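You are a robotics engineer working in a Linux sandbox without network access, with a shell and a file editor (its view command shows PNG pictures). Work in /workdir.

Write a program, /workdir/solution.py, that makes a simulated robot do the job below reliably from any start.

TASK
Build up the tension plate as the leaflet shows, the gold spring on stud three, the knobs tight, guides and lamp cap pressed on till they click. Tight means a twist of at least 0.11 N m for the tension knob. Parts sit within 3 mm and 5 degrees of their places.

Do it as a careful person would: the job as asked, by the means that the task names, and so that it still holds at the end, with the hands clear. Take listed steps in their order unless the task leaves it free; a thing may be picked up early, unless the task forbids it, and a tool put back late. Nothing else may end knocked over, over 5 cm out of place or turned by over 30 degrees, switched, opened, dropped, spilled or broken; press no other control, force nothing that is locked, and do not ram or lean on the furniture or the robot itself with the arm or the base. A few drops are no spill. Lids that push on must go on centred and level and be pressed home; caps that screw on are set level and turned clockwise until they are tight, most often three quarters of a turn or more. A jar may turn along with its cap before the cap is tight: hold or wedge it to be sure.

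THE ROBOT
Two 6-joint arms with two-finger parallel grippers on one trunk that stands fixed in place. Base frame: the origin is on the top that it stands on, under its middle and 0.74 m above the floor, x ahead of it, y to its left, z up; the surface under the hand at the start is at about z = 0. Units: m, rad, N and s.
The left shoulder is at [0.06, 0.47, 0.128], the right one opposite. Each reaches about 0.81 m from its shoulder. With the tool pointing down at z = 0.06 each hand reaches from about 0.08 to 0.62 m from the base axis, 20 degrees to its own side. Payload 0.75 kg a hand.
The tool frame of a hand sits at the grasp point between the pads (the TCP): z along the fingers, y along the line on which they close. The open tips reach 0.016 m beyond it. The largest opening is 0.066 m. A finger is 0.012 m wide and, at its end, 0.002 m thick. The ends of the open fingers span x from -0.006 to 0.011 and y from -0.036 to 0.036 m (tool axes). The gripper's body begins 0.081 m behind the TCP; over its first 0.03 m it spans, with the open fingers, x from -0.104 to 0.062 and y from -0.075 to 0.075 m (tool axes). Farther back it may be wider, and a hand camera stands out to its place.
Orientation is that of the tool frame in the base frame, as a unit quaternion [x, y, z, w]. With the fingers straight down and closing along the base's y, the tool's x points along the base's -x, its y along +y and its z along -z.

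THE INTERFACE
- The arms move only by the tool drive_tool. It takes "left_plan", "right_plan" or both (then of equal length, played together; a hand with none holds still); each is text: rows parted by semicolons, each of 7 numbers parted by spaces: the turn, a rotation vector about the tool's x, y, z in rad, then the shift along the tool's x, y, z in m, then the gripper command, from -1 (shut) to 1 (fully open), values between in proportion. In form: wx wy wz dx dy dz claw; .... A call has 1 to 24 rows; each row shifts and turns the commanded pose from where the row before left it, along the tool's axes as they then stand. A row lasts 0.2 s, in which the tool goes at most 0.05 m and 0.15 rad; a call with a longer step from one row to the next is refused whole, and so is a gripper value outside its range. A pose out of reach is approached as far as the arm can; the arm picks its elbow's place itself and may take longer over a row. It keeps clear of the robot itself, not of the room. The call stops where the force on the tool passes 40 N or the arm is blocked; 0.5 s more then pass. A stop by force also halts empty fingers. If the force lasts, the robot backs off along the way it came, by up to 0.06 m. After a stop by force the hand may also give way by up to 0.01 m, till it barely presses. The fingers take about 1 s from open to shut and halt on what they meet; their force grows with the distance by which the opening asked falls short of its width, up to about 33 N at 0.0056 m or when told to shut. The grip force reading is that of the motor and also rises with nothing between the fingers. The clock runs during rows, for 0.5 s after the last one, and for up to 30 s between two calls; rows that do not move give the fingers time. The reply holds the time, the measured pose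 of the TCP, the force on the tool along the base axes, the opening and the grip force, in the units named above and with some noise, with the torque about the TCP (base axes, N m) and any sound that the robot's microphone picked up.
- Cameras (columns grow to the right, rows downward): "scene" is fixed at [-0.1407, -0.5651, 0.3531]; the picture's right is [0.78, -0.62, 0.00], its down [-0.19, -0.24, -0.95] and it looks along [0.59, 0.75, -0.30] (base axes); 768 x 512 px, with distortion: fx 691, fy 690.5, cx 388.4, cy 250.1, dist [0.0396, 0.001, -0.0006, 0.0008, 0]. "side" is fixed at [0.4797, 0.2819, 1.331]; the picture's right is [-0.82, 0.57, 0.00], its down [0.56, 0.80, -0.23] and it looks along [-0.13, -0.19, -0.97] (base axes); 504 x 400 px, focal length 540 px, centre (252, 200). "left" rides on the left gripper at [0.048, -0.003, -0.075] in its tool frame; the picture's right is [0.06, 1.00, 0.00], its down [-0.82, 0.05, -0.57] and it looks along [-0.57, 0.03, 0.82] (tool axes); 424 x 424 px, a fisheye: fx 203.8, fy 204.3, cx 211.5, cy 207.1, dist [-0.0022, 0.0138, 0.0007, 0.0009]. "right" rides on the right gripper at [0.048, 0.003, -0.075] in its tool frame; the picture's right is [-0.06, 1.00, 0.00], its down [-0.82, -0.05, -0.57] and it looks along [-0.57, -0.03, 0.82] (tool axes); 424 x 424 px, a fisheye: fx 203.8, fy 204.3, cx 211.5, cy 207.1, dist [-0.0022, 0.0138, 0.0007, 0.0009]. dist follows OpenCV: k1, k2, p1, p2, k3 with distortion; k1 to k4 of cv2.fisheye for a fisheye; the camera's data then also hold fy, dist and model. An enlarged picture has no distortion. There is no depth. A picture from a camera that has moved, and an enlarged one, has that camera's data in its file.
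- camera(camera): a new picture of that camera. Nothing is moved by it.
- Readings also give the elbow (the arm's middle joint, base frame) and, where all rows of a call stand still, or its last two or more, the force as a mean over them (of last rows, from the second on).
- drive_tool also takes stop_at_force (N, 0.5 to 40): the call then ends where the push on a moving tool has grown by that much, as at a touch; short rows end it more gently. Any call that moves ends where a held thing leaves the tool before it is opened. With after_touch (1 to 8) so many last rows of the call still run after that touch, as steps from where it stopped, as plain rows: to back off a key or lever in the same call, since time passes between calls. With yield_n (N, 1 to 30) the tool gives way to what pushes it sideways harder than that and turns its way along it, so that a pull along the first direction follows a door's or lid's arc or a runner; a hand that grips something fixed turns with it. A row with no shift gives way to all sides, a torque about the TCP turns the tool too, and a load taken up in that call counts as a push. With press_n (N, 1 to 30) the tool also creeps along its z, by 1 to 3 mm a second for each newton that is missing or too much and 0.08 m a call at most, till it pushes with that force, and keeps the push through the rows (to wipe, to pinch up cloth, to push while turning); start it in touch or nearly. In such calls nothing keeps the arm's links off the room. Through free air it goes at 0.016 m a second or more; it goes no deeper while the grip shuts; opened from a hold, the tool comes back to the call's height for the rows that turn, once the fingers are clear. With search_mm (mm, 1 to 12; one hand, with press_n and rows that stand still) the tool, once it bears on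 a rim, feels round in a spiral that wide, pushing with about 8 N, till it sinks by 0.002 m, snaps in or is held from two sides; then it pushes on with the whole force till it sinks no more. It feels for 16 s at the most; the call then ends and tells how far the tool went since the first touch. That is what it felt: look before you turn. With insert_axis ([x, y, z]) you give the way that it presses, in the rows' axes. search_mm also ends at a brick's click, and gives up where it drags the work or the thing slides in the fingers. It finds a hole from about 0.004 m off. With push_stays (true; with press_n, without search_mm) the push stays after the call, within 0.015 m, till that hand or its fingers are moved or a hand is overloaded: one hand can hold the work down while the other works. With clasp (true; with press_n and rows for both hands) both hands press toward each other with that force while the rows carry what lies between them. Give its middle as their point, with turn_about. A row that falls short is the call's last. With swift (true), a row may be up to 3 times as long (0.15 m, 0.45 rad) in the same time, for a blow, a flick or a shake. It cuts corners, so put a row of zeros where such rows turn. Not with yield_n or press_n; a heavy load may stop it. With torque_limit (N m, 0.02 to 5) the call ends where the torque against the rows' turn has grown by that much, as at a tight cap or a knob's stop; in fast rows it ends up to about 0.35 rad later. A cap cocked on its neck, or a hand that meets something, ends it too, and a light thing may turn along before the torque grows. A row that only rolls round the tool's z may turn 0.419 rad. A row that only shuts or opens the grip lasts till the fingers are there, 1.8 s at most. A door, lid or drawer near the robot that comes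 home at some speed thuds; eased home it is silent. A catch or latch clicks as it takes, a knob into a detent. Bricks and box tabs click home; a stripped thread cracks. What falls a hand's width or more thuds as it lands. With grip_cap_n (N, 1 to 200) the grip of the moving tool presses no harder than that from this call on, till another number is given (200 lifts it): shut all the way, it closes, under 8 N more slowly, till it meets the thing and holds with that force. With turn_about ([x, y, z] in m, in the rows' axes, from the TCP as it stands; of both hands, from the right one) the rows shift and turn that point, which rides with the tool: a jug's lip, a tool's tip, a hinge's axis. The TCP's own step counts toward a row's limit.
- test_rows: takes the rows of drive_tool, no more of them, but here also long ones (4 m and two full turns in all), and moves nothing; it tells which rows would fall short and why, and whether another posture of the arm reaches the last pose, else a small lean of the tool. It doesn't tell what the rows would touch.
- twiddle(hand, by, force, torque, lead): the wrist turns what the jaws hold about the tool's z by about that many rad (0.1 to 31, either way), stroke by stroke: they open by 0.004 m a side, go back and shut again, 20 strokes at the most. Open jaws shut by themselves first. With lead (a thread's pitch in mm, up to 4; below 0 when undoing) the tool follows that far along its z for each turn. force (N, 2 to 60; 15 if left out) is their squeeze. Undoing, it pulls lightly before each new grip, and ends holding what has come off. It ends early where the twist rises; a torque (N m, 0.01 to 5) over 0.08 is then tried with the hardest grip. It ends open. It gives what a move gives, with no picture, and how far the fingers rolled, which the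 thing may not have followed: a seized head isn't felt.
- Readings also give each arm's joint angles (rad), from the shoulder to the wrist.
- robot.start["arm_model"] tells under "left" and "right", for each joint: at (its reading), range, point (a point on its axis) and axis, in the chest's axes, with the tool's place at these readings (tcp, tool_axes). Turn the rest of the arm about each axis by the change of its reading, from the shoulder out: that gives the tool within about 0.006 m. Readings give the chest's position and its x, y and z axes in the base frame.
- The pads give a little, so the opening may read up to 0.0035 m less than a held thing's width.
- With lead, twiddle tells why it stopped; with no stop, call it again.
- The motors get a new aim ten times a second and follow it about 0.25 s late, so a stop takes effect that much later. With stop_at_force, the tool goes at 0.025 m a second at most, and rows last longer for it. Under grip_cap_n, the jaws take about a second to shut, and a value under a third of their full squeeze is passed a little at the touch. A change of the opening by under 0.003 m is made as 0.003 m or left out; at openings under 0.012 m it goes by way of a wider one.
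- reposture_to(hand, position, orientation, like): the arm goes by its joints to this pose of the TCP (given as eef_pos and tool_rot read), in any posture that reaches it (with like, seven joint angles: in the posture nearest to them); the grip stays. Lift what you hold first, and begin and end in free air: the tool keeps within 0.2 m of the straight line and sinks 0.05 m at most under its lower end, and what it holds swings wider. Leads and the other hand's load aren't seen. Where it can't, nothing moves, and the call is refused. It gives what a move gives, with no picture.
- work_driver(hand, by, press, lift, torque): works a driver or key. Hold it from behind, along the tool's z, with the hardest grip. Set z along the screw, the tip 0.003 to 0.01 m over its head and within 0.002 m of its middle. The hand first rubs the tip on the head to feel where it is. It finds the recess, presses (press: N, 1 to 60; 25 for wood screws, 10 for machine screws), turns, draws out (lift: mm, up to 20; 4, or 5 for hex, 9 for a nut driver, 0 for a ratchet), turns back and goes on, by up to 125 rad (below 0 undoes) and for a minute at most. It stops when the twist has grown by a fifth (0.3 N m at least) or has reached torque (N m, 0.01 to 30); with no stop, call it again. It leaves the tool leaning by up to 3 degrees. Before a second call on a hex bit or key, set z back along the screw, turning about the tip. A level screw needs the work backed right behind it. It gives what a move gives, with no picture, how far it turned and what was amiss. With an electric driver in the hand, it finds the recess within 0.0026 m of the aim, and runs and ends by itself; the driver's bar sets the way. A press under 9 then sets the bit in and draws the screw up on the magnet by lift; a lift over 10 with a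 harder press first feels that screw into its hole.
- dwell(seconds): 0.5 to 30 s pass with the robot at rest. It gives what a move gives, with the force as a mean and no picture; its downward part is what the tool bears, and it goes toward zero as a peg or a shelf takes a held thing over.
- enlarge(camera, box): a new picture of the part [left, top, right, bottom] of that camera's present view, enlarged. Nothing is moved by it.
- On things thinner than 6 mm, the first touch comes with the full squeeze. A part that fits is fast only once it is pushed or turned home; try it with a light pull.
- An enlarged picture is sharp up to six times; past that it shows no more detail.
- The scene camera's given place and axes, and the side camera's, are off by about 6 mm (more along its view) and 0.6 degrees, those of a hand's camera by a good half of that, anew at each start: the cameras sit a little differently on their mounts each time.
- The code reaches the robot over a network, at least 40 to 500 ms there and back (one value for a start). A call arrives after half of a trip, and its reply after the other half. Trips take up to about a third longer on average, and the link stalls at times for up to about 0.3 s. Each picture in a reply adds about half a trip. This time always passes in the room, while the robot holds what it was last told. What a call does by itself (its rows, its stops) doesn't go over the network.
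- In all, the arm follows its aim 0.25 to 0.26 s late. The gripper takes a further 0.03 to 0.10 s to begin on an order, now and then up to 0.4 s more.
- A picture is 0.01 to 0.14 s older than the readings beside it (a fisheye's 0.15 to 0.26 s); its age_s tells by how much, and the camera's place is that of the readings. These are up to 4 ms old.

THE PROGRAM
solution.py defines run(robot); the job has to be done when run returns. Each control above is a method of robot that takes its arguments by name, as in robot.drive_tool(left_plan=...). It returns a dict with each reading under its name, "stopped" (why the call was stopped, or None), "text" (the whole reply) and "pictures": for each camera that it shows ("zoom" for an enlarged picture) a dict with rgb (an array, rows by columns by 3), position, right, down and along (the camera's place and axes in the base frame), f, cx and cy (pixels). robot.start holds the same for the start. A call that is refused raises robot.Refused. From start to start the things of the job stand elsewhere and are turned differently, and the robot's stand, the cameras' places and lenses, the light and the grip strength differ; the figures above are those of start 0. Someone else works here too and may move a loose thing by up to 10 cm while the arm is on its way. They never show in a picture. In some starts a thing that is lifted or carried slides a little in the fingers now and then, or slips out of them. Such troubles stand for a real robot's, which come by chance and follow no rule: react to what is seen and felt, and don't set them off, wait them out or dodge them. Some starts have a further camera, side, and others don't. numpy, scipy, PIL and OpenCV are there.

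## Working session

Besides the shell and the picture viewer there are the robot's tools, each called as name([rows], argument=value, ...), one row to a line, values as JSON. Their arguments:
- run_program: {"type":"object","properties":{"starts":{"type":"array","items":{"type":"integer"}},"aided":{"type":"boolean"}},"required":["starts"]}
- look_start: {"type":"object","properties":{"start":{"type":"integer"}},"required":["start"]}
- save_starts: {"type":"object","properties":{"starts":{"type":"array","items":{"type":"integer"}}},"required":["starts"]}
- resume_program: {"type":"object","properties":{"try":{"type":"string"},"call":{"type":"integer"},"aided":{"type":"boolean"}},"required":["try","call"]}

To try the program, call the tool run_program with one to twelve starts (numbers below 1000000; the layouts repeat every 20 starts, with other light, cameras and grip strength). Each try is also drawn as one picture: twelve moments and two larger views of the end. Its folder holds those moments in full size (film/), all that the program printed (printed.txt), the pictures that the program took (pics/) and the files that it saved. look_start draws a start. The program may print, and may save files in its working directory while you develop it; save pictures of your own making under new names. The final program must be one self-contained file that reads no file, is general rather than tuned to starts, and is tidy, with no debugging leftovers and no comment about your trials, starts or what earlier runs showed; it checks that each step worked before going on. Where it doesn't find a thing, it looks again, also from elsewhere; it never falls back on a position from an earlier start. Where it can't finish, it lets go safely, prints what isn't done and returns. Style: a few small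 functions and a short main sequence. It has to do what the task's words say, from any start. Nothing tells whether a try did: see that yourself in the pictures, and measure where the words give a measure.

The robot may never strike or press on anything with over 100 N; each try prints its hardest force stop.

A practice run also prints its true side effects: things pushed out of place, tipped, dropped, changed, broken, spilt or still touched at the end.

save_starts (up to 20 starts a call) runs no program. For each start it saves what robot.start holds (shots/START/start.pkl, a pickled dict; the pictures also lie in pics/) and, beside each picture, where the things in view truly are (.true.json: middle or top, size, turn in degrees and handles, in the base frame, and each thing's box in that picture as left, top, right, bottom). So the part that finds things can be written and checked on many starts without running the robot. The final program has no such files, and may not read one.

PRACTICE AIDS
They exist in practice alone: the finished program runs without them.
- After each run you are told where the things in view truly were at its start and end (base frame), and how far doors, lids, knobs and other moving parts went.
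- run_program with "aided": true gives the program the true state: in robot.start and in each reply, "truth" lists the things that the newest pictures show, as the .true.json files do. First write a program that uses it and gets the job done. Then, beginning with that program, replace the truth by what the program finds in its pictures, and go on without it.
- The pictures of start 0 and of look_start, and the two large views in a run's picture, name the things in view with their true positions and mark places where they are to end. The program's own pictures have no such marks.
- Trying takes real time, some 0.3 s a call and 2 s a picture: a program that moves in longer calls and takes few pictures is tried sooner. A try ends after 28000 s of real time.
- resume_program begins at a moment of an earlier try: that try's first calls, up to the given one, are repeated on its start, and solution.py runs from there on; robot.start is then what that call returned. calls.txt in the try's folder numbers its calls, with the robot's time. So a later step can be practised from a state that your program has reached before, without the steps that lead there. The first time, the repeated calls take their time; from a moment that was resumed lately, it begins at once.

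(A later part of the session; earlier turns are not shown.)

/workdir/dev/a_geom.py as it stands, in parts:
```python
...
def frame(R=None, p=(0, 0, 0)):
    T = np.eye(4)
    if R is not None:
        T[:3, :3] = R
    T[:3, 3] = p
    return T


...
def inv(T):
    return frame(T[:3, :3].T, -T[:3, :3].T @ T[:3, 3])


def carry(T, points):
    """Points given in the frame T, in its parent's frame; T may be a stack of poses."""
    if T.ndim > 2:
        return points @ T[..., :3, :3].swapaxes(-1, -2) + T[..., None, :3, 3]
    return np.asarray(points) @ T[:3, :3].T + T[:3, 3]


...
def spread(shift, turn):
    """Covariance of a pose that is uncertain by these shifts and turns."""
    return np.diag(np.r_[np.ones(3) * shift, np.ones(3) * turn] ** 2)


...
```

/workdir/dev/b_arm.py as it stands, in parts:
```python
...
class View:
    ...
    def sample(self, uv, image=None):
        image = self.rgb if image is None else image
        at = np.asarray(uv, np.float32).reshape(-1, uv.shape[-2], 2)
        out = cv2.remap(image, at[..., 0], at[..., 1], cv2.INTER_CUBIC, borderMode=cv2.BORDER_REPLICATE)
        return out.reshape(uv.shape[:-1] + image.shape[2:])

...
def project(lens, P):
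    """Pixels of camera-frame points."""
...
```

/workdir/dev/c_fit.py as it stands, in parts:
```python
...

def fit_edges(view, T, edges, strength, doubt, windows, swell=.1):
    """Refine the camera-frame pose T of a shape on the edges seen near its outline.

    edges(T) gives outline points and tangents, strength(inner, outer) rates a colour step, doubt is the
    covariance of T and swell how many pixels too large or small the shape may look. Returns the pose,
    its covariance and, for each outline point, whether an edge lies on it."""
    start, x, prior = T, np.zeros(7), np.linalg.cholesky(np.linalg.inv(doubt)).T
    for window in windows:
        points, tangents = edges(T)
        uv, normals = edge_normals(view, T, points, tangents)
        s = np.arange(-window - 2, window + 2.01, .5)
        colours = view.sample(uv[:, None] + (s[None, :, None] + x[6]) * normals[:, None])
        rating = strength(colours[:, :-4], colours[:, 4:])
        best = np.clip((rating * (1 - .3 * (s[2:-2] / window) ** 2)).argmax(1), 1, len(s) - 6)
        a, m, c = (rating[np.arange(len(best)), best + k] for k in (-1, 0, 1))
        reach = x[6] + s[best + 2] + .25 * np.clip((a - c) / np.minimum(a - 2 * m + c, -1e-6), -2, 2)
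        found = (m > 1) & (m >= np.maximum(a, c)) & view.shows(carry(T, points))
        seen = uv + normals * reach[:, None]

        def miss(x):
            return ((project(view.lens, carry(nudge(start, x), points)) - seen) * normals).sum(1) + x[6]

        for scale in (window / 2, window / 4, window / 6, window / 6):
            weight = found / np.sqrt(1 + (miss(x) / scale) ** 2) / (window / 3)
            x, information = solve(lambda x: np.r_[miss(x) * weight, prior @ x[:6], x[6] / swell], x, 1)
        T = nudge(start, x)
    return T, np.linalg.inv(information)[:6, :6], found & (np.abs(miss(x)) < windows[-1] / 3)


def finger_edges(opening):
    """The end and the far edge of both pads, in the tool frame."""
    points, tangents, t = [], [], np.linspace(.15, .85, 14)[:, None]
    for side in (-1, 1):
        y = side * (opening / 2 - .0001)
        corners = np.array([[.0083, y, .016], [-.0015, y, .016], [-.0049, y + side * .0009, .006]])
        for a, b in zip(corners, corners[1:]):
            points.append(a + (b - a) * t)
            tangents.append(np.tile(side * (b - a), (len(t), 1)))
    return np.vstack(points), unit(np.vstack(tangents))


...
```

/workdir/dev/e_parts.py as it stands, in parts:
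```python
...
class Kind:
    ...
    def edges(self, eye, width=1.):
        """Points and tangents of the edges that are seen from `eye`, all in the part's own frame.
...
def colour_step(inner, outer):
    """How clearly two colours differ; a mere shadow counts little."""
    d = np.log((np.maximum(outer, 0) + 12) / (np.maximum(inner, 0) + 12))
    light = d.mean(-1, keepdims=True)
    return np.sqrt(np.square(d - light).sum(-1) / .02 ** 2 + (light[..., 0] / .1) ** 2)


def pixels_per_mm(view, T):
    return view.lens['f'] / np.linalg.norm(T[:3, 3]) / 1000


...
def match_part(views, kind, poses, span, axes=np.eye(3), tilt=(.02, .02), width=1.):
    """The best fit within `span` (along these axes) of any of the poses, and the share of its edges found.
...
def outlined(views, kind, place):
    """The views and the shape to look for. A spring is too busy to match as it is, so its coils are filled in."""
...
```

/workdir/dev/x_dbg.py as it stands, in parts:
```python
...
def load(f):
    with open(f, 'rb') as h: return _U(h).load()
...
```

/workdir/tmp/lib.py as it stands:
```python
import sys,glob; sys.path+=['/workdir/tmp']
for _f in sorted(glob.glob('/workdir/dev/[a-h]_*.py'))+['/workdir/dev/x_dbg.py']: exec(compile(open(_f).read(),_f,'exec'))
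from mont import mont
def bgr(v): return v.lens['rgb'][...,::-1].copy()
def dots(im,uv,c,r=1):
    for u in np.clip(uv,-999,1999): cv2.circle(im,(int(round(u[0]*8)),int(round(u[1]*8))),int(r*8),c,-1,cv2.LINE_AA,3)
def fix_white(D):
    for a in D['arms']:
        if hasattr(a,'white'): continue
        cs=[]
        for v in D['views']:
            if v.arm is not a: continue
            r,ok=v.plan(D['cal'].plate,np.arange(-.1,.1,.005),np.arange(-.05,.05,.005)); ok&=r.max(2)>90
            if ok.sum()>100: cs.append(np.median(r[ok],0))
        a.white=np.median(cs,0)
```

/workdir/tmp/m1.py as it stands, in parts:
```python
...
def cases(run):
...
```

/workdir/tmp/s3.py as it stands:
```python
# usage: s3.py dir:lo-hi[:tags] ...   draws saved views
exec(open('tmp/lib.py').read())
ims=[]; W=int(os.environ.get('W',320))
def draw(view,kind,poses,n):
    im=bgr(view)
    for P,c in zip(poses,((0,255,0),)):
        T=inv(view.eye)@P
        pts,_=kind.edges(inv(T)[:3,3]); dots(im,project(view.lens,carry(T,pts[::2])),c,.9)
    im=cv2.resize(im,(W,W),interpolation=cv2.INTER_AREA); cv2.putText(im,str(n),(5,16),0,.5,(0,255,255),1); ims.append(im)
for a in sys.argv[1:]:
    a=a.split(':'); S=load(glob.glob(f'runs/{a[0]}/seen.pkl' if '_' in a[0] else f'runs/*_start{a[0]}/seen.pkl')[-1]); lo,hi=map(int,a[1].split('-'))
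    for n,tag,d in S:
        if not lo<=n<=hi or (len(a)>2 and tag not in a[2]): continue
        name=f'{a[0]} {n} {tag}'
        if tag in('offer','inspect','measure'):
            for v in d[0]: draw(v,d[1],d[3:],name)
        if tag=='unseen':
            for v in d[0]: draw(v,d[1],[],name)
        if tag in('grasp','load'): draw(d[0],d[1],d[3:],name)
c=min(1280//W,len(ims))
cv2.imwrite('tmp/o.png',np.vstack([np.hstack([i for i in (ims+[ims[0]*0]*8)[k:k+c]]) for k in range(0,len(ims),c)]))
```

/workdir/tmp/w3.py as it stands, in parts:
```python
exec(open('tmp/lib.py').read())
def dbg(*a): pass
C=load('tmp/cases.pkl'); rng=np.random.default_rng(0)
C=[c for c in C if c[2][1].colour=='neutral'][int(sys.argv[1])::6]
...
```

run_program(starts=[0,3], aided=true)

```text
start 0: the program ran to its end; ended at 2509 s after 1210 calls; force stops 0; side effects: none; picture: runs/031_start0/film.png
truly, at the start (base frame, m): tension plate middle [0.388, 0.13, 0.039], turned -6.0 degrees; felt washer middle [0.273, 0.394, 0.027], turned 0.0 degrees; tension disc middle [0.343, 0.395, 0.029], turned 0.0 degrees; spring seat middle [0.413, 0.395, 0.029], turned 0.0 degrees; spring middle [0.346, -0.199, 0.03], turned 0.0 degrees; felt washer middle [0.273, 0.332, 0.027], turned 0.0 degrees; tension disc middle [0.343, 0.333, 0.029], turned 0.0 degrees; spring seat middle [0.413, 0.333, 0.029], turned 0.0 degrees; spring middle [0.346, -0.075, 0.03], turned 0.0 degrees; felt washer middle [0.274, 0.27, 0.027], turned 0.0 degrees; tension disc middle [0.344, 0.271, 0.029], turned 0.0 degrees; spring seat middle [0.414, 0.271, 0.029], turned 0.0 degrees; spring middle [0.346, -0.137, 0.03], turned 0.0 degrees; tension knob middle [0.416, -0.075, 0.031],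 turned 0.0 degrees; thread guide middle [0.199, -0.057, 0.013], turned -2.0 degrees; tension knob middle [0.416, -0.137, 0.031], turned 0.0 degrees
truly, at the end (base frame, m): tension plate middle [0.388, 0.131, 0.039], turned -6.0 degrees; felt washer middle [0.272, 0.395, 0.027], turned 0.0 degrees; tension disc middle [0.342, 0.395, 0.029], turned 0.0 degrees; spring seat middle [0.412, 0.395, 0.029], turned 0.0 degrees; spring middle [0.346, -0.197, 0.03], turned 1.0 degrees; felt washer middle [0.312, 0.157, 0.032], turned -130.0 degrees; tension disc middle [0.342, 0.333, 0.029], turned 0.0 degrees; spring seat middle [0.412, 0.333, 0.029], turned 0.0 degrees; spring middle [0.313, 0.157, 0.053], turned 17.0 degrees; felt washer middle [0.231, 0.045, 0.018], turned 149.0 degrees; tension disc middle [0.313, 0.157, 0.038], turned -124.0 degrees; spring seat middle [0.313, 0.157, 0.046], turned -118.0 degrees; spring middle [0.345, -0.135, 0.03], turned 1.0 degrees; tension knob middle [0.313, 0.157, 0.071], turned -84.0 degrees; thread guide middle [0.199, -0.056, 0.013], turned 88.0 degrees; tension knob middle [0.415, -0.134, 0.031], turned 1.0 degrees
felt washer on stud 1: a part slipped out of the left hand
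felt washer on stud 1: the fingers missed the felt washer
done: felt washer on stud 1
tension disc on stud 1: a part slipped out of the left hand
done: tension disc on stud 1
spring seat on stud 1: a part slipped out of the left hand
done: spring seat on stud 1
silver spring on stud 1: a part slipped out of the left hand
done: silver spring on stud 1
tension knob on stud 1: a part slipped out of the right hand
tension knob on stud 1: the fingers missed the tension knob
done: tension knob on stud 1
thread guide in hole 1: a part slipped out of the right hand
done: thread guide in hole 1
lamp cap: a part slipped out of the left hand
done: lamp cap

start 3: the program ran to its end; ended at 2327 s after 1119 calls; force stops 0; side effects: none; picture: runs/031_start3/film.png
truly, at the start (base frame, m): tension plate middle [0.202, 0.036, 0.037], turned 176.0 degrees; felt washer middle [0.252, 0.293, 0.027], turned 2.0 degrees; tension disc middle [0.322, 0.295, 0.029], turned 2.0 degrees; spring seat middle [0.392, 0.297, 0.029], turned 2.0 degrees; spring middle [0.339, -0.299, 0.03], turned 2.0 degrees; felt washer middle [0.254, 0.231, 0.027], turned 2.0 degrees; tension disc middle [0.324, 0.233, 0.029], turned 2.0 degrees; spring seat middle [0.394, 0.235, 0.029], turned 2.0 degrees; spring middle [0.335, -0.175, 0.03], turned 2.0 degrees; felt washer middle [0.255, 0.169, 0.027], turned 2.0 degrees; tension disc middle [0.325, 0.171, 0.029], turned 2.0 degrees; spring seat middle [0.395, 0.173, 0.029], turned 2.0 degrees; spring middle [0.337, -0.237, 0.03], turned 2.0 degrees; tension knob middle [0.405, -0.173, 0.031], turned 2.0 degrees; thread guide middle [0.199, -0.16, 0.013], turned -103.0 degrees; tension knob middle [0.407, -0.235, 0.031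], turned 2.0 degrees
truly, at the end (base frame, m): tension plate middle [0.199, 0.032, 0.037], turned 173.0 degrees; felt washer middle [0.25, 0.298, 0.027], turned 1.0 degrees; tension disc middle [0.32, 0.298, 0.029], turned 1.0 degrees; spring seat middle [0.39, 0.299, 0.029], turned 1.0 degrees; spring middle [0.339, -0.299, 0.03], turned 2.0 degrees; felt washer middle [0.25, 0.236, 0.027], turned 1.0 degrees; tension disc middle [0.32, 0.237, 0.029], turned 1.0 degrees; spring seat middle [0.39, 0.237, 0.029], turned 1.0 degrees; spring middle [0.274, 0.003, 0.053], turned 15.0 degrees; felt washer middle [0.275, 0.004, 0.032], turned -44.0 degrees; tension disc middle [0.274, 0.004, 0.038], turned 127.0 degrees; spring seat middle [0.274, 0.004, 0.046], turned 24.0 degrees; spring middle [0.337, -0.237, 0.03], turned 2.0 degrees; tension knob middle [0.274, 0.004, 0.071], turned -67.0 degrees; thread guide middle [0.281, 0.058, 0.034], turned -125.0 degrees; tension knob middle [0.407, -0.235, 0.031], turned 2.0 degrees
felt washer on stud 1: a part slipped out of the left hand
felt washer on stud 1: the plate is no longer where it was
done: felt washer on stud 1
tension disc on stud 1: a part slipped out of the left hand
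done: tension disc on stud 1
spring seat on stud 1: a part slipped out of the left hand
done: spring seat on stud 1
silver spring on stud 1: a part slipped out of the right hand
done: silver spring on stud 1
tension knob on stud 1: a part slipped out of the right hand
done: tension knob on stud 1
thread guide in hole 1: a part slipped out of the right hand
done: thread guide in hole 1
lamp cap: a part slipped out of the right hand
done: lamp cap
```

```bash
cd /workdir; cut -c1-210 runs/031_start0/dbg.txt | grep -v "   plate \|    fits\|    tone\|stroke\|centred" | head -150
```

```text
[95 238] parts 19 guide:200,-56 disc:344,274 spring:352,-73 guide:169,-100 guide:230,-18 washer:274,273 disc:342,396 cap:205,-149 spring:350,-196 seat:415,275 washer:272,396 disc:343,336 washer:273,335 seat:413
[95 238] plate [390.14 133.32  30.67] heading -5.5 tilt [-0.14 -0.03] misfit [ 5.  4. 20.  2.  1.  5.  6.  6.  6. 13.  7.  1. 10. 21. 10.  3.]
[103 256] measured felt washer spot [274.33 272.61  28.  ] middle [274.08 272.79  27.35] axis [0. 0. 1.] 0.78
[103 256]  route 0.0 left 0 left 0 least 0.0
[105 259]   grasp left lean 0 stretch 0.309 moved [-0.16 -0.07  0.06] 0.82
[111 268]    at [-0.25 -1.34 -0.71] False
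[114 272]    load felt washer [ 4.08 -0.19 13.43] change [ 0.21 -0.18  0.05 -0.07  0.05  0.  ] 0.88 0.025
[114 272]   insert left cost 1.7 stretch 0.438 lean 0
[116 277] CHAOS drop from [270.  259.2 122.5]
[116 277] TROUBLE felt washer on stud 1 a part slipped out of the left hand
[122 296]    whole plate [-0.15 -0.13  0.86  2.07 -1.19 -2.01] [0.93 1.   0.95 0.  ]
[122 296]    whole plate [-0.1  -0.11  0.76  2.33 -0.79 -1.88] [0.93 1.   0.95 0.  ]
[124 301]    whole plate [-0.18  0.68 -0.52  1.53 -0.6  -2.71] [0.92 1.   0.86 0.89]
[131 312]   inspect felt washer left [ 0.69  0.55 -0.22  0.03 -0.03 -0.  ] 0.04
[165 376] parts 19 guide:170,-101 disc:344,273 cap:206,-149 guide:200,-54 gold:351,-135 washer:269,273 disc:343,335 disc:342,396 washer:273,334 guide:229,-15 seat:415,274 spring:351,-196 washer:272,396 seat:415
[172 390] measured felt washer spot [268.73 272.95  28.  ] middle [268.64 273.96  28.11] axis [-0.82  0.21  0.53] 0.77
[172 390]  route 10.4 left -60 right 35 least 0.3
[176 407]  relay 12 10.4 left 0 -60 False
[180 425]   grasp left lean 2 stretch 0.314 moved [ 0.05 -0.18 -0.01] 0.89
[185 432]    at [ 0.27  0.17 -0.2 ] False
[188 437]    load felt washer [ 0.88 -0.05 12.31] change [ 0.02 -0.03  0.57  0.49 -0.03  0.  ] 0.99 0.0238
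[191 444]    load felt washer [ 0.87 -0.07 12.33] change [ 0.02 -0.02  0.   -0.04 -0.07 -0.  ] 0.91 0.0238
[196 454]    offered [ 0.14  1.53  1.06 -0.1   0.22 -0.  ] 0.61
[198 457]   grasp right lean 15 stretch 0.501 moved [1.93 0.65 0.34] 0.58
[202 463]    at [1.2  0.4  5.63] STOP
[208 471]    at [-0.05  0.01 -3.34] False
[209 473] TROUBLE felt washer on stud 1 the fingers missed the felt washer
[214 488]    whole plate [-0.56 -0.37  1.27  4.81  0.48 -0.52] [0.82 1.   0.85 0.11]
[214 488]    whole plate [-0.53 -0.37  1.3   4.84  1.21 -0.4 ] [0.82 1.   0.85 0.11]
[216 493]    whole plate [-0.56  0.29  0.14  0.66 -0.18 -1.8 ] [0.77 1.   0.78 0.89]
[223 520]    touch [235.89  47.58  18.49] [-0.5, -0.3, -1.4] STOP
[224 522]    touch [235.24  48.93  18.62] [-0.7, 1.5, -0.1] STOP
[232 536]   inspect felt washer left [-0.72 -0.54 -0.49  0.02  0.05  0.  ] 0.03
[266 603] parts 18 guide:200,-55 disc:344,274 disc:342,397 spring:352,-74 guide:229,-17 spring:352,-195 guide:169,-100 cap:206,-149 washer:272,396 gold:351,-136 disc:343,335 seat:415,275 seat:413,397 knob:423,-
[273 617] measured felt washer spot [272.65 334.58  28.  ] middle [273.06 334.58  27.43] axis [0. 0. 1.] 0.77
[273 617]  route 0.0 left 0 left 0 least 0.0
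[275 620]   grasp left lean 0 stretch 0.273 moved [-0.15  0.03  0.06] 0.88
[280 627]    at [-0.02  0.08  0.06] False
[283 632]    load felt washer [ 3.35 -0.19 14.27] change [ 0.37 -0.18  0.1   0.18  0.23 -0.  ] 0.92 0.025
[283 632]   insert left cost 1.2 stretch 0.438 lean 0
[288 644]    load felt washer [ 3.3  -0.15 14.34] change [ 0.05  0.04 -0.07  0.27 -0.07 -0.  ] 0.9 0.025
[294 652]    gate [-0.34  0.08  0.87] tilt [-0.14 -0.62]
[298 658]    down [-0.35 -0.27 -9.55] of 39.5 [-0.1, -0.2, 1.0] STOP
[306 672]   inspect felt washer left [-1.22 -0.28 -0.03 -0.05 -0.12 -0.  ] 0.71
[306 672] DONE; next tension disc on stud 1 real 521 cpu 30
[313 685] measured tension disc spot [344.43 273.82  28.  ] middle [343.66 273.71  29.49] axis [0. 0. 1.] 0.75
[313 685]  route 0.0 left 0 left 0 least 0.0
[315 689]   grasp left lean 0 stretch 0.36 moved [-0.15 -0.19  0.04] 0.8
[320 696]    at [ 0.2  -0.04 -0.01] False
[323 700]    load tension disc [ 3.07 -0.19 15.03] change [ 0.13 -0.18 -0.04  0.01 -0.36 -0.  ] 0.89 0.0295
[323 700]   insert left cost 1.4 stretch 0.438 lean 0
[325 708] CHAOS drop from [326.3 219.2 124.3]
[325 708] TROUBLE tension disc on stud 1 a part slipped out of the left hand
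[329 722]    whole plate [-0.32 -0.4   1.19  1.76 -2.26 -0.97] [0.91 1.   0.97 0.  ]
[329 722]    whole plate [-0.3  -0.39  1.21  1.49 -1.54 -0.78] [0.89 1.   0.97 0.  ]
[331 727]    whole plate [-0.41  0.56 -0.28 -0.18 -0.64 -1.14] [0.95 0.95 0.78 0.81]
[338 739]   inspect tension disc left [ 1.71  2.37 -3.29  0.24 -0.2   0.  ] 0.13
[372 802] parts 19 guide:201,-55 spring:351,-72 disc:330,228 guide:170,-100 cap:205,-150 guide:229,-16 disc:342,396 spring:351,-196 seat:241,-331 seat:415,274 washer:271,396 disc:342,336 gold:350,-136 seat:413,
[379 816] measured tension disc spot [330.23 228.44  28.  ] middle [328.67 226.98  10.88] axis [0. 0. 1.] 0.56
[379 816]  route 0.0 left 0 left 0 least 0.0
[381 824]   grasp left lean 0 stretch 0.376 moved [ 0.25  0.4  -0.22] 0.73
[387 832]    at [-0.29  0.15  1.14] False
[390 836]    load tension disc [ 3.53 -0.12 16.28] change [ 0.12 -0.1  -0.04 -0.04 -0.09  0.  ] 0.73 0.0308
[390 836]   insert left cost 1.4 stretch 0.439 lean 0
[394 845]    load tension disc [ 3.52 -0.12 16.37] change [ 0.01 -0.01 -0.09  0.43  0.21  0.  ] 0.72 0.0308
[400 854]    gate [-0.66 -0.14  0.91] tilt [ 0.01 -0.08]
[407 863]    down [  0.12   0.17 -37.43] of 37.2 [-1.4, -0.3, 1.1] None
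[416 877]   inspect tension disc left [-0.36 -0.68 -0.15 -0.12 -0.16  0.  ] 0.77
[416 877] DONE; next spring seat on stud 1 real 706 cpu 40
[423 892] measured spring seat spot [414.52 274.46  28.  ] middle [413.43 274.43  30.73] axis [0. 0. 1.] 0.8
[423 892]  route 0.0 left 0 left 0 least 0.0
[425 895]   grasp left lean 0 stretch 0.417 moved [-0.14  0.11 -0.18] 0.72
[431 903]    at [-0.22 -0.73 -0.44] False
[434 908]    load spring seat [ 3.77 -0.11 15.4 ] change [ 0.27 -0.11 -0.05  0.25  1.17 -0.  ] 0.58 0.0241
[434 908]   insert left cost 1.5 stretch 0.437 lean 1
[436 914] CHAOS drop from [382.7 238.3 125.9]
[436 914] TROUBLE spring seat on stud 1 a part slipped out of the left hand
[440 929]    whole plate [-0.54  0.11  1.5   2.25 -0.95 -0.53] [0.92 1.   0.95 0.  ]
[440 929]    whole plate [-0.54  0.1   1.59  1.7  -0.29 -0.38] [0.91 1.   0.97 0.  ]
[442 934]    whole plate [-0.41  0.61  0.3   0.07 -1.52 -0.64] [1.   0.95 0.89 0.95]
[449 945]   inspect spring seat left [ 0.1  -0.59  1.    0.32  0.64 -0.  ] 0.26
[483 1009] parts 16 guide:169,-101 cap:205,-149 guide:200,-54 spring:352,-72 disc:343,336 seat:394,253 disc:341,396 guide:229,-16 spring:350,-195 washer:272,396 gold:350,-135 seat:414,338 seat:413,396 knob:421,
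[490 1024] measured spring seat spot [394.42 252.91  28.  ] middle [395.95 252.65  21.69] axis [0. 0. 1.] 0.8
[490 1024]  route 0.0 left 0 left 0 least 0.0
[492 1028]   grasp left lean 0 stretch 0.411 moved [-0.19  0.26 -0.23] 0.71
[497 1035]    at [-0.7   0.01 -0.09] False
[500 1039]    load spring seat [ 4.71 -0.2  15.46] change [ 0.91 -0.19  0.25  0.06  0.63  0.  ] 0.61 0.0241
[500 1039]   insert left cost 0.3 stretch 0.438 lean 1
[505 1051]    load spring seat [ 4.67 -0.1  15.63] change [ 0.04  0.1  -0.17  0.17  0.56 -0.  ] 0.53 0.0241
[511 1060]    gate [-0.6   0.01  1.6 ] tilt [-0.03  0.07]
[517 1068]    down [ -0.    -0.13 -28.55] of 28.6 [-1.3, -0.2, 3.9] None
[525 1081]   inspect spring seat left [-0.64  0.12  0.38  0.03  0.14  0.  ] 0.7
[525 1081] DONE; next silver spring on stud 1 real 900 cpu 49
[533 1100] measured silver spring spot [352.06 -71.55  28.  ] middle [349.46 -72.81  30.51] axis [0. 0. 1.] 0.69
[533 1100]  route 8.1 left 20 left 20 least 0.0
[538 1121]   grasp left lean 20 stretch 0.551 moved [0.03 0.58 0.06] 0.8
[544 1129]    at [-0.76 -0.04 -2.03] False
[547 1134]    load silver spring [ 0.41 -0.13 24.7 ] change [-0.45 -0.13 -0.21  0.24  0.64 -0.  ] 0.77 0.0108
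[547 1134]   insert left cost 6.8 stretch 0.477 lean 19
[549 1138] CHAOS drop from [338.3 -40.7 126.2]
[549 1138] TROUBLE silver spring on stud 1 a part slipped out of the left hand
[555 1159]    whole plate [-0.47 -0.09  1.07  4.04 -0.36  0.08] [0.95 0.97 0.95 0.  ]
[555 1159]    whole plate [-0.45 -0.08  1.04  4.17 -0.1   0.16] [0.95 0.97 0.95 0.  ]
[557 1163]    whole plate [-0.69  0.57 -0.16  2.39 -1.61 -0.89] [0.92 1.   0.82 0.97]
[564 1175]   inspect silver spring [1.98 0.9 ]
[598 1241] parts 15 guide:201,-54 disc:341,397 guide:230,-17 spring:352,-193 guide:170,-100 cap:206,-150 spring:343,-5 washer:271,396 gold:350,-134 disc:342,336 seat:413,397 knob:423,-192 knob:420,-69 seat:414,
[604 1252] measured silver spring spot [343.1   -5.03  28.  ] middle [344.39  -1.4   13.35] axis [-0.01 -1.    0.  ] 0.59
[604 1252]  route 1.3 right -85 left 0 least 0.9
[606 1256]   grasp right lean 5 stretch 0.544 moved [ 0.54  0.4  -0.15] 0.66
[611 1263]    at [0.6  0.14 0.49] False
[614 1267]    load silver spring [ 5.16 -0.2  11.5 ] change [ 0.23 -0.2  -0.35  0.53  0.33 -0.  ] 0.55 0.0108
[618 1282]    load silver spring [ 5.46 -0.16 11.75] change [ 0.23  0.03 -0.32 -0.24 -0.23 -0.  ] 0.38 0.0108
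[623 1291]    offered [-0.47  2.8   2.55  0.61 -0.26 -0.  ] 0.43
[627 1304]   grasp left lean 20 stretch 0.493 moved [ 0.49 -1.38 -0.11] 0.42
[633 1312]    at [-0.49  0.22 -0.46] False
[639 1327]    load silver spring [ 3.45 -0.2  27.77] change [ 0.32 -0.2   0.07  0.18 -0.33  0.  ] 0.55 0.0108
[639 1327]   insert left cost 0.2 stretch 0.448 lean 1
[643 1338]    load silver spring [ 3.6  -0.38 27.9 ] change [-0.15 -0.18 -0.14 -0.75  0.53  0.  ] 0.57 0.0108
[649 1346]    gate [-0.1   0.97  0.42] tilt [ 0.88 -1.04]
[656 1355]    down [  0.25   1.05 -26.84] of 27.2 [0.0, 2.4, 5.1] None
[665 1368]   inspect silver spring [5.63 6.77]
[665 1368] DONE; next tension knob on stud 1 real 1180 cpu 60
[673 1388] measured tension knob spot [420.32 -69.44  28.  ] middle [418.17 -69.83  30.37] axis [0. 0. 1.] 0.39
[673 1388]  route 11.4 left 25 left 25 least 0.6
[675 1394]  relay 12 7.6 right 0 0 [0.   0.   1.   0.28 0.01 0.01]
[677 1398]   grasp right lean 0 stretch 0.546 moved [-0.1  -0.4   0.15] 0.38
[682 1405]    at [-0.48 -0.22 -0.35] False
[685 1410]    load tension knob [ 5.08 -0.06 18.6 ] change [-0.63 -0.06 -0.4   0.14 -0.33  0.  ] 0.61 0.022
[687 1414] CHAOS drop from [402.2 -75.3 124.9]
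[687 1414] TROUBLE tension knob on stud 1 a part slipped out of the right hand
[693 1435]    whole plate [-0.38  0.06  0.17  7.58 -1.81 -0.63] [0.97 1.   0.86 0.92]
[700 1446]   inspect tension knob left [ 2.39 -0.4  -7.48 -1.09 -0.04  0.  ] 0.16
[734 1510] parts 15 guide:200,-54 guide:170,-101 cap:206,-149 guide:229,-17 disc:342,396 seat:240,-330 spring:350,-193 washer:271,396 disc:343,336 seat:413,396 knob:416,-71 gold:350,-134 knob:422,-192 seat:414,
[740 1521] measured tension knob spot [416.07 -71.36  28.  ] middle [414.5  -71.68  29.49] axis [0. 0. 1.] 0.36
[740 1521]  route 11.3 left 25 left 25 least 0.3
[742 1527]  relay 12 7.3 right 0 0 [ 0.    0.    1.    0.14 -0.03  0.01]
[744 1532]   grasp right lean 0 stretch 0.542 moved [ 2.27  0.3  -0.42] 0.29
[749 1538]    at [-0.49 -0.33  0.01] False
[750 1540] TROUBLE tension knob on stud 1 the fingers missed the tension knob
[756 1561]    whole plate [-0.29  0.22 -0.03  2.32 -1.58 -0.62] [0.99 1.   0.91 0.92]
[763 1573]   inspect tension knob left [ 2.44 -0.84 -6.13  0.03  0.63  0.  ] 0.19
[797 1637] parts 14 guide:169,-101 cap:206,-149 guide:200,-53 disc:343,336 knob:379,-114 disc:342,396 guide:229,-16 spring:350,-194 washer:272,396 seat:414,337 gold:350,-133 seat:413,396 knob:422,-132 knob:422,
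[803 1649] measured tension knob spot [ 379.01 -114.43   28.  ] middle [ 377.5  -114.53   30.52] axis [0. 0. 1.] 0.41
[803 1649]  route 16.2 left 35 left 35 least 1.7
[805 1656]  relay 12 8.7 right 0 0 [ 0.    0.    1.    0.14 -0.04  0.01]
[808 1664]   grasp right lean 0 stretch 0.493 moved [0.01 1.16 0.1 ] 0.45
[814 1672]    at [ 0.94 -1.42 -1.17] False
[817 1676]    load tension knob [ 3.9  -0.11 19.55] change [ 0.39 -0.11  0.07  0.26 -1.67  0.  ] 0.56 0.0221
[820 1687]    touch [139.08 -33.36   0.82] [0.9, 1.9, 0.5] STOP
[821 1689]    touch [139.   -35.24   0.66] [0.6, 0.4, -0.1] STOP
```

```bash
cd /workdir && python3 tmp/s3.py 031_start0:172-209 031_start0:673-750:measure,grasp; grep -A3 -B3 "^\[673\|^\[740" runs/031_start0/dbg.txt | cut -c1-150 | grep "fits\|tone"
```

```text
[673 1388]     fits [0.32 0.33 0.39 0.33 0.3 ]
[673 1388]     tone [-0.09 -0.12 -0.01]
[740 1521]     fits [0.35 0.31 0.36 0.3  0.26]
[740 1521]     tone [-0.06 -0.11  0.07]
```

View /workdir/tmp/o.png

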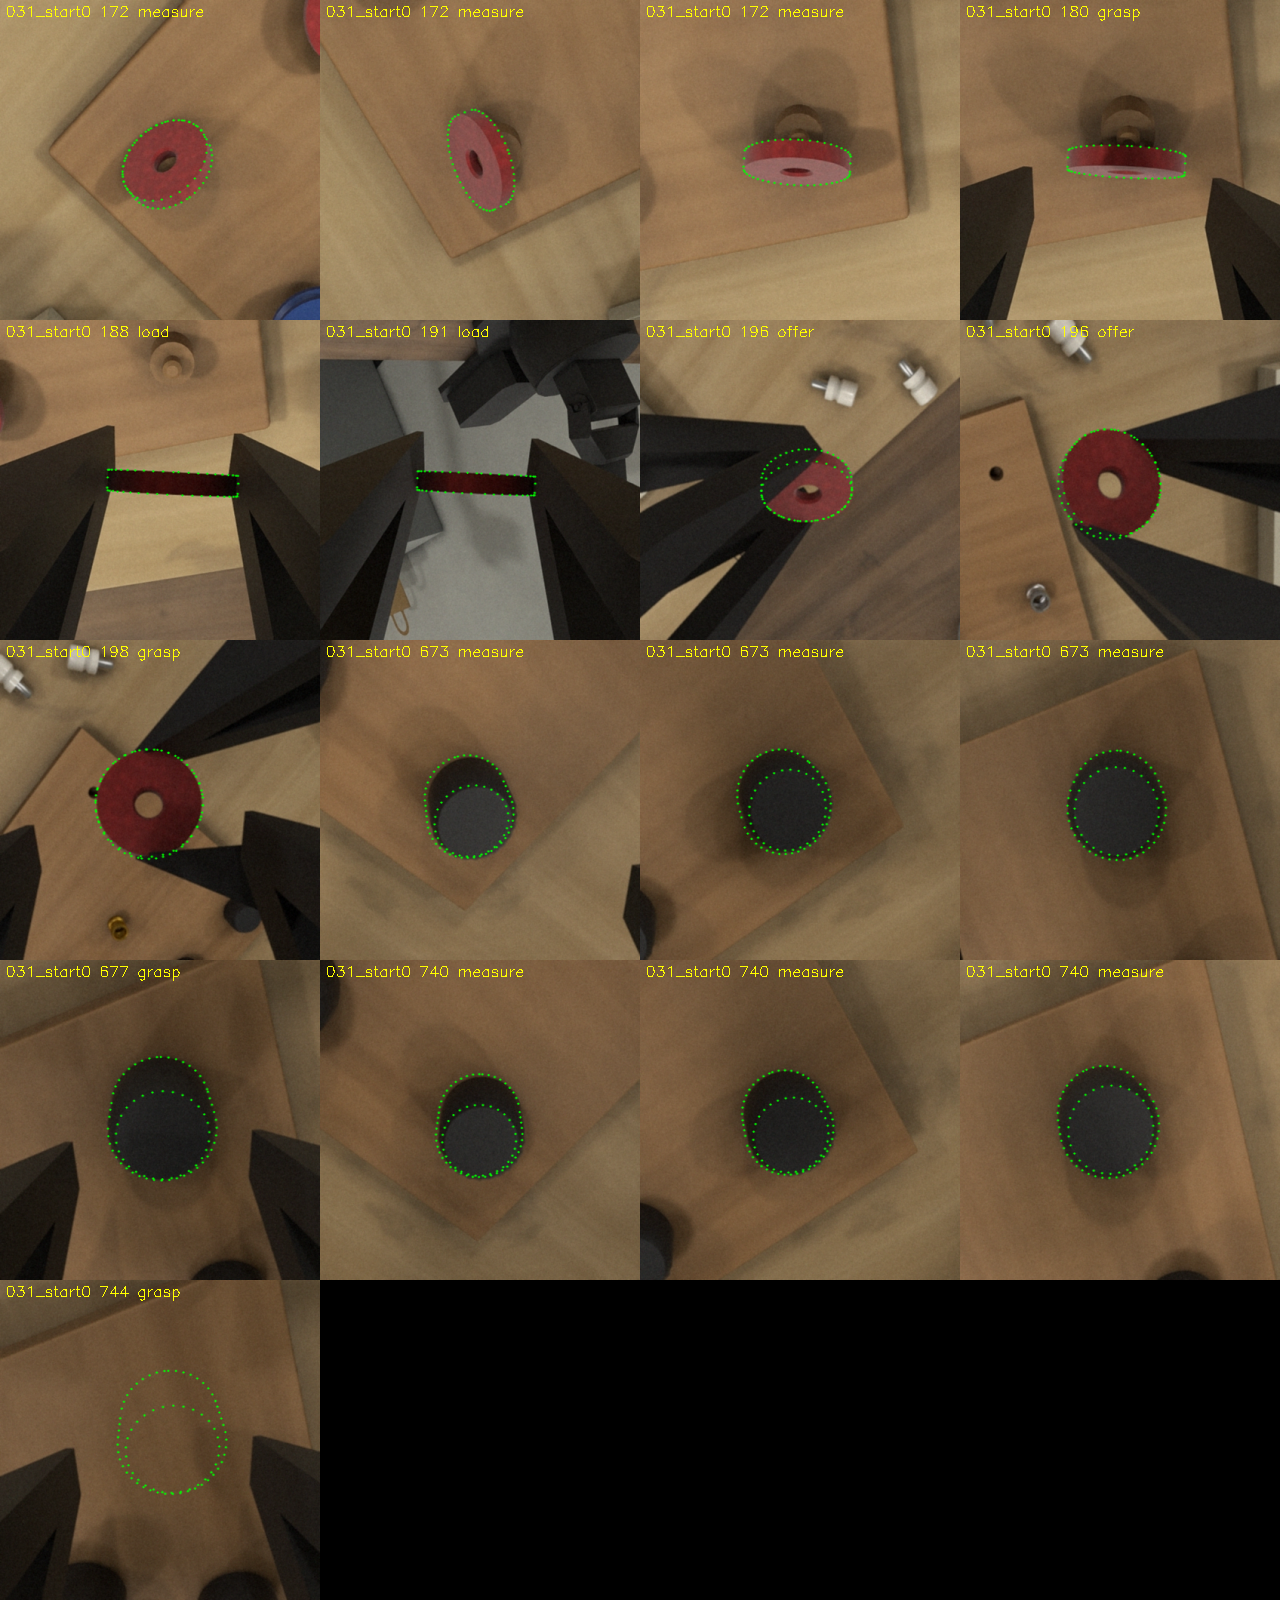

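```bash
cd /workdir && cat > tmp/w4.py <<'E'
exec(open('tmp/lib.py').read())
S=load('runs/031_start0/seen.pkl'); ims=[]
for n,tag,d in S:
    if tag=='measure' and n in (673,):
        views,kind,_,pose=d
        for view in views:
            T=inv(view.eye)@pose; scale=pixels_per_mm(view,T)
            T,doubt,on=fit_edges(view,T,lambda T:kind.edges(inv(T)[:3,3]),colour_step,spread(.001,.01),[max(1.5,mm*scale) for mm in (1.2,.8,.5,.4)],.08*scale)
            pts=kind.edges(inv(T)[:3,3])[0]; uv=project(view.lens,carry(T,pts))
            im=np.clip(bgr(view).astype(float)*1.8,0,255).astype(np.uint8); c=uv.mean(0).astype(int); im=im[c[1]-110:c[1]+110,c[0]-110:c[0]+110]; im=cv2.resize(im,None,fx=2,fy=2); u=(uv-c+110+.5)*2-.5
            m=min(len(on),len(u)); dots(im,u[:m][on[:m]],(0,255,0),1); dots(im,u[:m][~on[:m]],(0,0,255),1); ims.append(im)
            print(scale,view.rgb.shape,on.mean(),np.percentile(colour_step(view.rgb[:,:-2],view.rgb[:,2:]),[50,75,90]))
cv2.imwrite('tmp/o.png',np.hstack(ims))
E
python3 tmp/w4.py
```

```text
4.171749424085904 (424, 424, 3) 0.43125 [0.68 0.99 1.39]
4.244629517674006 (424, 424, 3) 0.35064935064935066 [0.78 1.16 1.65]
4.659454449763133 (424, 424, 3) 0.38 [0.82 1.21 1.7 ]
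```

View /workdir/tmp/o.png

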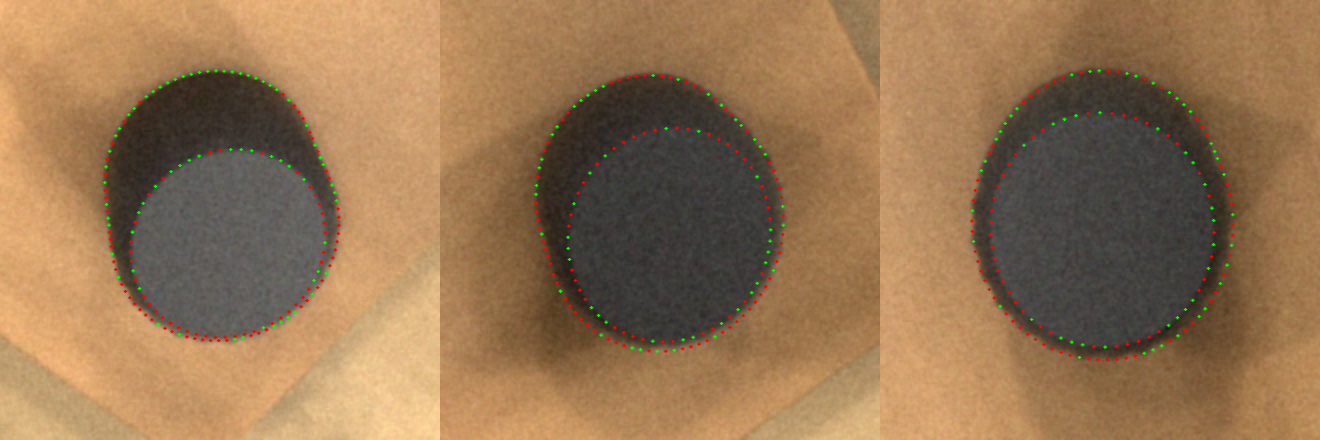

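```bash
cd /workdir && cat > tmp/w5.py <<'E'
exec(open('tmp/lib.py').read())
from collections import defaultdict
def dbg(*a): pass
src=open('dev/c_fit.py').read(); src=src[src.index('def fit_edges'):src.index('def finger_edges')]
def variant(smear,base,thr):
    s=src.replace("s = np.arange(-window - 2, window + 2.01, .5)",f"s = np.arange(-window - 1 - {base}/2, window + 1.01 + {base}/2, .5)")
    s=s.replace("colours = view.sample(uv[:, None] + (s[None, :, None] + x[6]) * normals[:, None])",
      f"colours = np.mean([view.sample((uv + t * normals[:, ::-1] * [1, -1])[:, None] + (s[None, :, None] + x[6]) * normals[:, None]) for t in {smear}], 0)")
    s=s.replace("colours[:, :-4], colours[:, 4:]",f"colours[:, :-2*{base}], colours[:, 2*{base}:]").replace("s[2:-2]",f"s[{base}:-{base}]").replace("len(s) - 6",f"len(s) - 2*{base} - 2").replace("s[best + 2]",f"s[best + {base}]").replace("(m > 1)",f"(m > {thr})")
    exec(s,globals())
C=[(r,n,d) for r,n,d in load('tmp/cases.pkl')[::3]]
for run in glob.glob('runs/031_*'):
    C+=[(run,n,d) for n,t,d in load(run+'/seen.pkl') if t=='measure']
rng=np.random.default_rng(0)
for v in eval(sys.argv[1]):
    variant(*v); st=defaultdict(list); nul=defaultdict(list); t=time.time()
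    for r,n,d in C:
        views,kind,_,pose=d; vs,shape=outlined(views,kind,carry(pose,kind.middle))
        p,s=match_part(vs,shape,[pose],(.002,.002,.002)); st[kind.name].append(s)
        a=rng.uniform(0,7); off=np.array([np.cos(a),np.sin(a),0])*(2*kind.radius+.001)
        p,s=match_part(vs,shape,[frame(p=off)@pose],(.001,.001,.001)); nul[kind.name].append(s)
    print(v,round(time.time()-t))
    for k in st: print('   ',k.ljust(14),len(st[k]),np.percentile(st[k],[0,10,50]),'null',np.percentile(nul[k],[50,90,100]),flush=True)
E
(python3 tmp/w5.py "[((0,),2,1),((-2,-1,0,1,2),2,1),((-2,-1,0,1,2),3,1.5)]" > tmp/w5a.txt & python3 tmp/w5.py "[((-3,-1.5,0,1.5,3),3,1.5),((-3,-1.5,0,1.5,3),4,2),((-3,-1.5,0,1.5,3),3,1.2)]" > tmp/w5b.txt; wait); cat tmp/w5a.txt tmp/w5b.txt
```

```text
((0,), 2, 1) 10
    felt washer    27 [0.18 0.66 0.77] null [0.1  0.2  0.22]
    silver spring  18 [0.38 0.4  0.68] null [0.07 0.12 0.17]
    spring seat    15 [0.75 0.76 0.82] null [0.05 0.27 0.29]
    thread guide   16 [0.6  0.61 0.68] null [0.09 0.22 0.27]
    lamp cap       8 [0.38 0.46 0.72] null [0.06 0.24 0.26]
    tension disc   14 [0.56 0.66 0.7 ] null [0.04 0.18 0.24]
    tension knob   18 [0.32 0.38 0.57] null [0.05 0.25 0.26]
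    gold spring    1 [0.93 0.93 0.93] null [0.04 0.04 0.04]
((-2, -1, 0, 1, 2), 2, 1) 11
    felt washer    27 [0.3  0.66 0.81] null [0.04 0.1  0.12]
    silver spring  18 [0.37 0.38 0.65] null [0.05 0.1  0.15]
    spring seat    15 [0.71 0.78 0.84] null [0.04 0.12 0.18]
    thread guide   16 [0.61 0.62 0.68] null [0.09 0.21 0.23]
    lamp cap       8 [0.35 0.38 0.73] null [0.03 0.16 0.17]
    tension disc   14 [0.56 0.64 0.71] null [0.03 0.09 0.15]
    tension knob   18 [0.32 0.36 0.57] null [0.04 0.13 0.15]
    gold spring    1 [0.95 0.95 0.95] null [0.09 0.09 0.09]
((-2, -1, 0, 1, 2), 3, 1.5) 11
    felt washer    27 [0.3  0.67 0.78] null [0.03 0.05 0.07]
    silver spring  18 [0.33 0.36 0.64] null [0.04 0.08 0.09]
    spring seat    15 [0.73 0.77 0.82] null [0.03 0.04 0.1 ]
    thread guide   16 [0.54 0.56 0.61] null [0.06 0.09 0.13]
    lamp cap       8 [0.32 0.35 0.74] null [0.03 0.06 0.07]
    tension disc   14 [0.61 0.68 0.7 ] null [0.02 0.03 0.05]
    tension knob   18 [0.26 0.32 0.55] null [0.03 0.06 0.09]
    gold spring    1 [0.89 0.89 0.89] null [0. 0. 0.]
((-3, -1.5, 0, 1.5, 3), 3, 1.5) 11
    felt washer    27 [0.14 0.67 0.78] null [0.02 0.03 0.05]
    silver spring  18 [0.33 0.38 0.65] null [0.05 0.12 0.18]
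    spring seat    15 [0.72 0.77 0.83] null [0.03 0.06 0.07]
    thread guide   16 [0.53 0.55 0.62] null [0.05 0.07 0.09]
    lamp cap       8 [0.3  0.33 0.71] null [0.02 0.04 0.05]
    tension disc   14 [0.55 0.64 0.7 ] null [0.02 0.03 0.04]
    tension knob   18 [0.29 0.31 0.53] null [0.02 0.05 0.05]
    gold spring    1 [0.93 0.93 0.93] null [0.06 0.06 0.06]
((-3, -1.5, 0, 1.5, 3), 4, 2) 11
    felt washer    27 [0.26 0.65 0.75] null [0.02 0.03 0.06]
    silver spring  18 [0.31 0.34 0.61] null [0.04 0.09 0.14]
    spring seat    15 [0.73 0.73 0.78] null [0.02 0.03 0.04]
    thread guide   16 [0.44 0.5  0.56] null [0.07 0.13 0.14]
    lamp cap       8 [0.32 0.37 0.71] null [0.02 0.04 0.04]
    tension disc   14 [0.65 0.68 0.71] null [0.02 0.03 0.03]
    tension knob   18 [0.28 0.3  0.41] null [0.02 0.03 0.06]
    gold spring    1 [0.91 0.91 0.91] null [0.08 0.08 0.08]
((-3, -1.5, 0, 1.5, 3), 3, 1.2) 11
    felt washer    27 [0.28 0.67 0.78] null [0.03 0.07 0.1 ]
    silver spring  18 [0.32 0.36 0.66] null [0.04 0.1  0.1 ]
    spring seat    15 [0.72 0.77 0.83] null [0.03 0.05 0.12]
    thread guide   16 [0.51 0.56 0.62] null [0.06 0.1  0.12]
    lamp cap       8 [0.3  0.33 0.71] null [0.03 0.08 0.09]
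    tension disc   14 [0.55 0.64 0.7 ] null [0.02 0.05 0.09]
    tension knob   18 [0.29 0.3  0.53] null [0.03 0.07 0.08]
    gold spring    1 [0.93 0.93 0.93] null [0. 0. 0.]
```

```bash
cd /workdir && python3 - <<'E'
s=open('tmp/w5.py').read()
s=s.replace("def variant(smear,base,thr):\n","def variant(smear,base,thr,lin=0,tol=3):\n")
s=s.replace("    exec(s,globals())","""    if lin: s=s.replace("        best = np.clip(",f"        level = (colours[:, :-2*{base}] + colours[:, 2*{base}:]).mean(-1) + 24; rating = rating * (level / level.mean(1, keepdims=True)) ** {lin}\\n        best = np.clip(")
    s=s.replace("windows[-1] / 3",f"windows[-1] / {tol}")
    exec(s,globals())""")
s=s.replace("st[kind.name].append(s)","st[kind.name].append(s)\n        if s<.4 and v==eval(sys.argv[1])[0]: print(r,n,kind.name,round(s,2))")
open('tmp/w5.py','w').write(s)
E
(python3 tmp/w5.py "[((-2,-1,0,1,2),2,1,1),((-2,-1,0,1,2),3,1.3,1),((-2,-1,0,1,2),3,1.3,1,2)]" > tmp/w5a.txt & python3 tmp/w5.py "[((-2,0,2),2,1,0,2),((-2,0,2),3,1.3,0,2),((-2,0,2),3,1.3,.6,2)]" > tmp/w5b.txt; wait); cat tmp/w5a.txt tmp/w5b.txt
```

```text
runs/029_start0/seen.pkl 244 silver spring 0.39
runs/030_start101/seen.pkl 678 silver spring 0.33
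runs/030_start101/seen.pkl 1024 silver spring 0.32
runs/030_start107/seen.pkl 297 felt washer 0.3
runs/030_start107/seen.pkl 417 felt washer 0.31
((-2, -1, 0, 1, 2), 2, 1, 1) 11
    felt washer    27 [0.3  0.69 0.81] null [0.04 0.09 0.21]
    silver spring  18 [0.32 0.37 0.63] null [0.06 0.12 0.18]
    spring seat    15 [0.81 0.83 0.85] null [0.04 0.15 0.18]
    thread guide   16 [0.58 0.59 0.67] null [0.06 0.14 0.18]
    lamp cap       8 [0.42 0.43 0.74] null [0.03 0.13 0.16]
    tension disc   14 [0.65 0.68 0.73] null [0.03 0.1  0.17]
    tension knob   18 [0.45 0.52 0.66] null [0.03 0.15 0.16]
    gold spring    1 [0.99 0.99 0.99] null [0.06 0.06 0.06]
((-2, -1, 0, 1, 2), 3, 1.3, 1) 10
    felt washer    27 [0.3  0.68 0.79] null [0.03 0.06 0.09]
    silver spring  18 [0.31 0.39 0.63] null [0.06 0.1  0.13]
    spring seat    15 [0.78 0.83 0.85] null [0.04 0.07 0.1 ]
    thread guide   16 [0.51 0.54 0.61] null [0.07 0.14 0.2 ]
    lamp cap       8 [0.38 0.43 0.75] null [0.02 0.1  0.11]
    tension disc   14 [0.65 0.7  0.74] null [0.02 0.07 0.1 ]
    tension knob   18 [0.39 0.44 0.59] null [0.02 0.09 0.11]
    gold spring    1 [0.94 0.94 0.94] null [0.09 0.09 0.09]
((-2, -1, 0, 1, 2), 3, 1.3, 1, 2) 10
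    felt washer    27 [0.35 0.69 0.79] null [0.03 0.08 0.14]
    silver spring  18 [0.36 0.46 0.69] null [0.05 0.11 0.16]
    spring seat    15 [0.79 0.84 0.85] null [0.04 0.07 0.16]
    thread guide   16 [0.54 0.57 0.65] null [0.07 0.11 0.14]
    lamp cap       8 [0.41 0.44 0.75] null [0.03 0.11 0.11]
    tension disc   14 [0.7  0.72 0.77] null [0.02 0.07 0.11]
    tension knob   18 [0.42 0.46 0.64] null [0.04 0.11 0.15]
    gold spring    1 [0.94 0.94 0.94] null [0. 0. 0.]
runs/030_start101/seen.pkl 678 silver spring 0.38
runs/030_start107/seen.pkl 297 felt washer 0.37
runs/030_start107/seen.pkl 417 felt washer 0.4
runs/031_start0 740 tension knob 0.38
((-2, 0, 2), 2, 1, 0, 2) 10
    felt washer    27 [0.37 0.68 0.8 ] null [0.05 0.1  0.18]
    silver spring  18 [0.38 0.48 0.72] null [0.07 0.13 0.21]
    spring seat    15 [0.79 0.8  0.86] null [0.04 0.18 0.21]
    thread guide   16 [0.59 0.64 0.71] null [0.07 0.14 0.22]
    lamp cap       8 [0.41 0.42 0.77] null [0.04 0.15 0.18]
    tension disc   14 [0.63 0.7  0.75] null [0.02 0.09 0.2 ]
    tension knob   18 [0.38 0.43 0.62] null [0.03 0.17 0.19]
    gold spring    1 [0.97 0.97 0.97] null [0.05 0.05 0.05]
((-2, 0, 2), 3, 1.3, 0, 2) 10
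    felt washer    27 [0.33 0.68 0.79] null [0.03 0.07 0.09]
    silver spring  18 [0.41 0.48 0.74] null [0.07 0.12 0.17]
    spring seat    15 [0.76 0.77 0.84] null [0.05 0.08 0.11]
    thread guide   16 [0.55 0.58 0.66] null [0.08 0.18 0.21]
    lamp cap       8 [0.34 0.4  0.74] null [0.03 0.11 0.13]
    tension disc   14 [0.64 0.67 0.74] null [0.02 0.06 0.11]
    tension knob   18 [0.36 0.38 0.58] null [0.03 0.09 0.12]
    gold spring    1 [0.89 0.89 0.89] null [0.11 0.11 0.11]
((-2, 0, 2), 3, 1.3, 0.6, 2) 10
    felt washer    27 [0.36 0.68 0.8 ] null [0.03 0.07 0.14]
    silver spring  18 [0.41 0.48 0.74] null [0.06 0.13 0.14]
    spring seat    15 [0.8  0.81 0.85] null [0.04 0.06 0.15]
    thread guide   16 [0.56 0.58 0.65] null [0.07 0.12 0.15]
    lamp cap       8 [0.38 0.41 0.76] null [0.04 0.1  0.1 ]
    tension disc   14 [0.69 0.7  0.75] null [0.02 0.07 0.1 ]
    tension knob   18 [0.43 0.44 0.63] null [0.03 0.1  0.11]
    gold spring    1 [0.94 0.94 0.94] null [0. 0. 0.]
```

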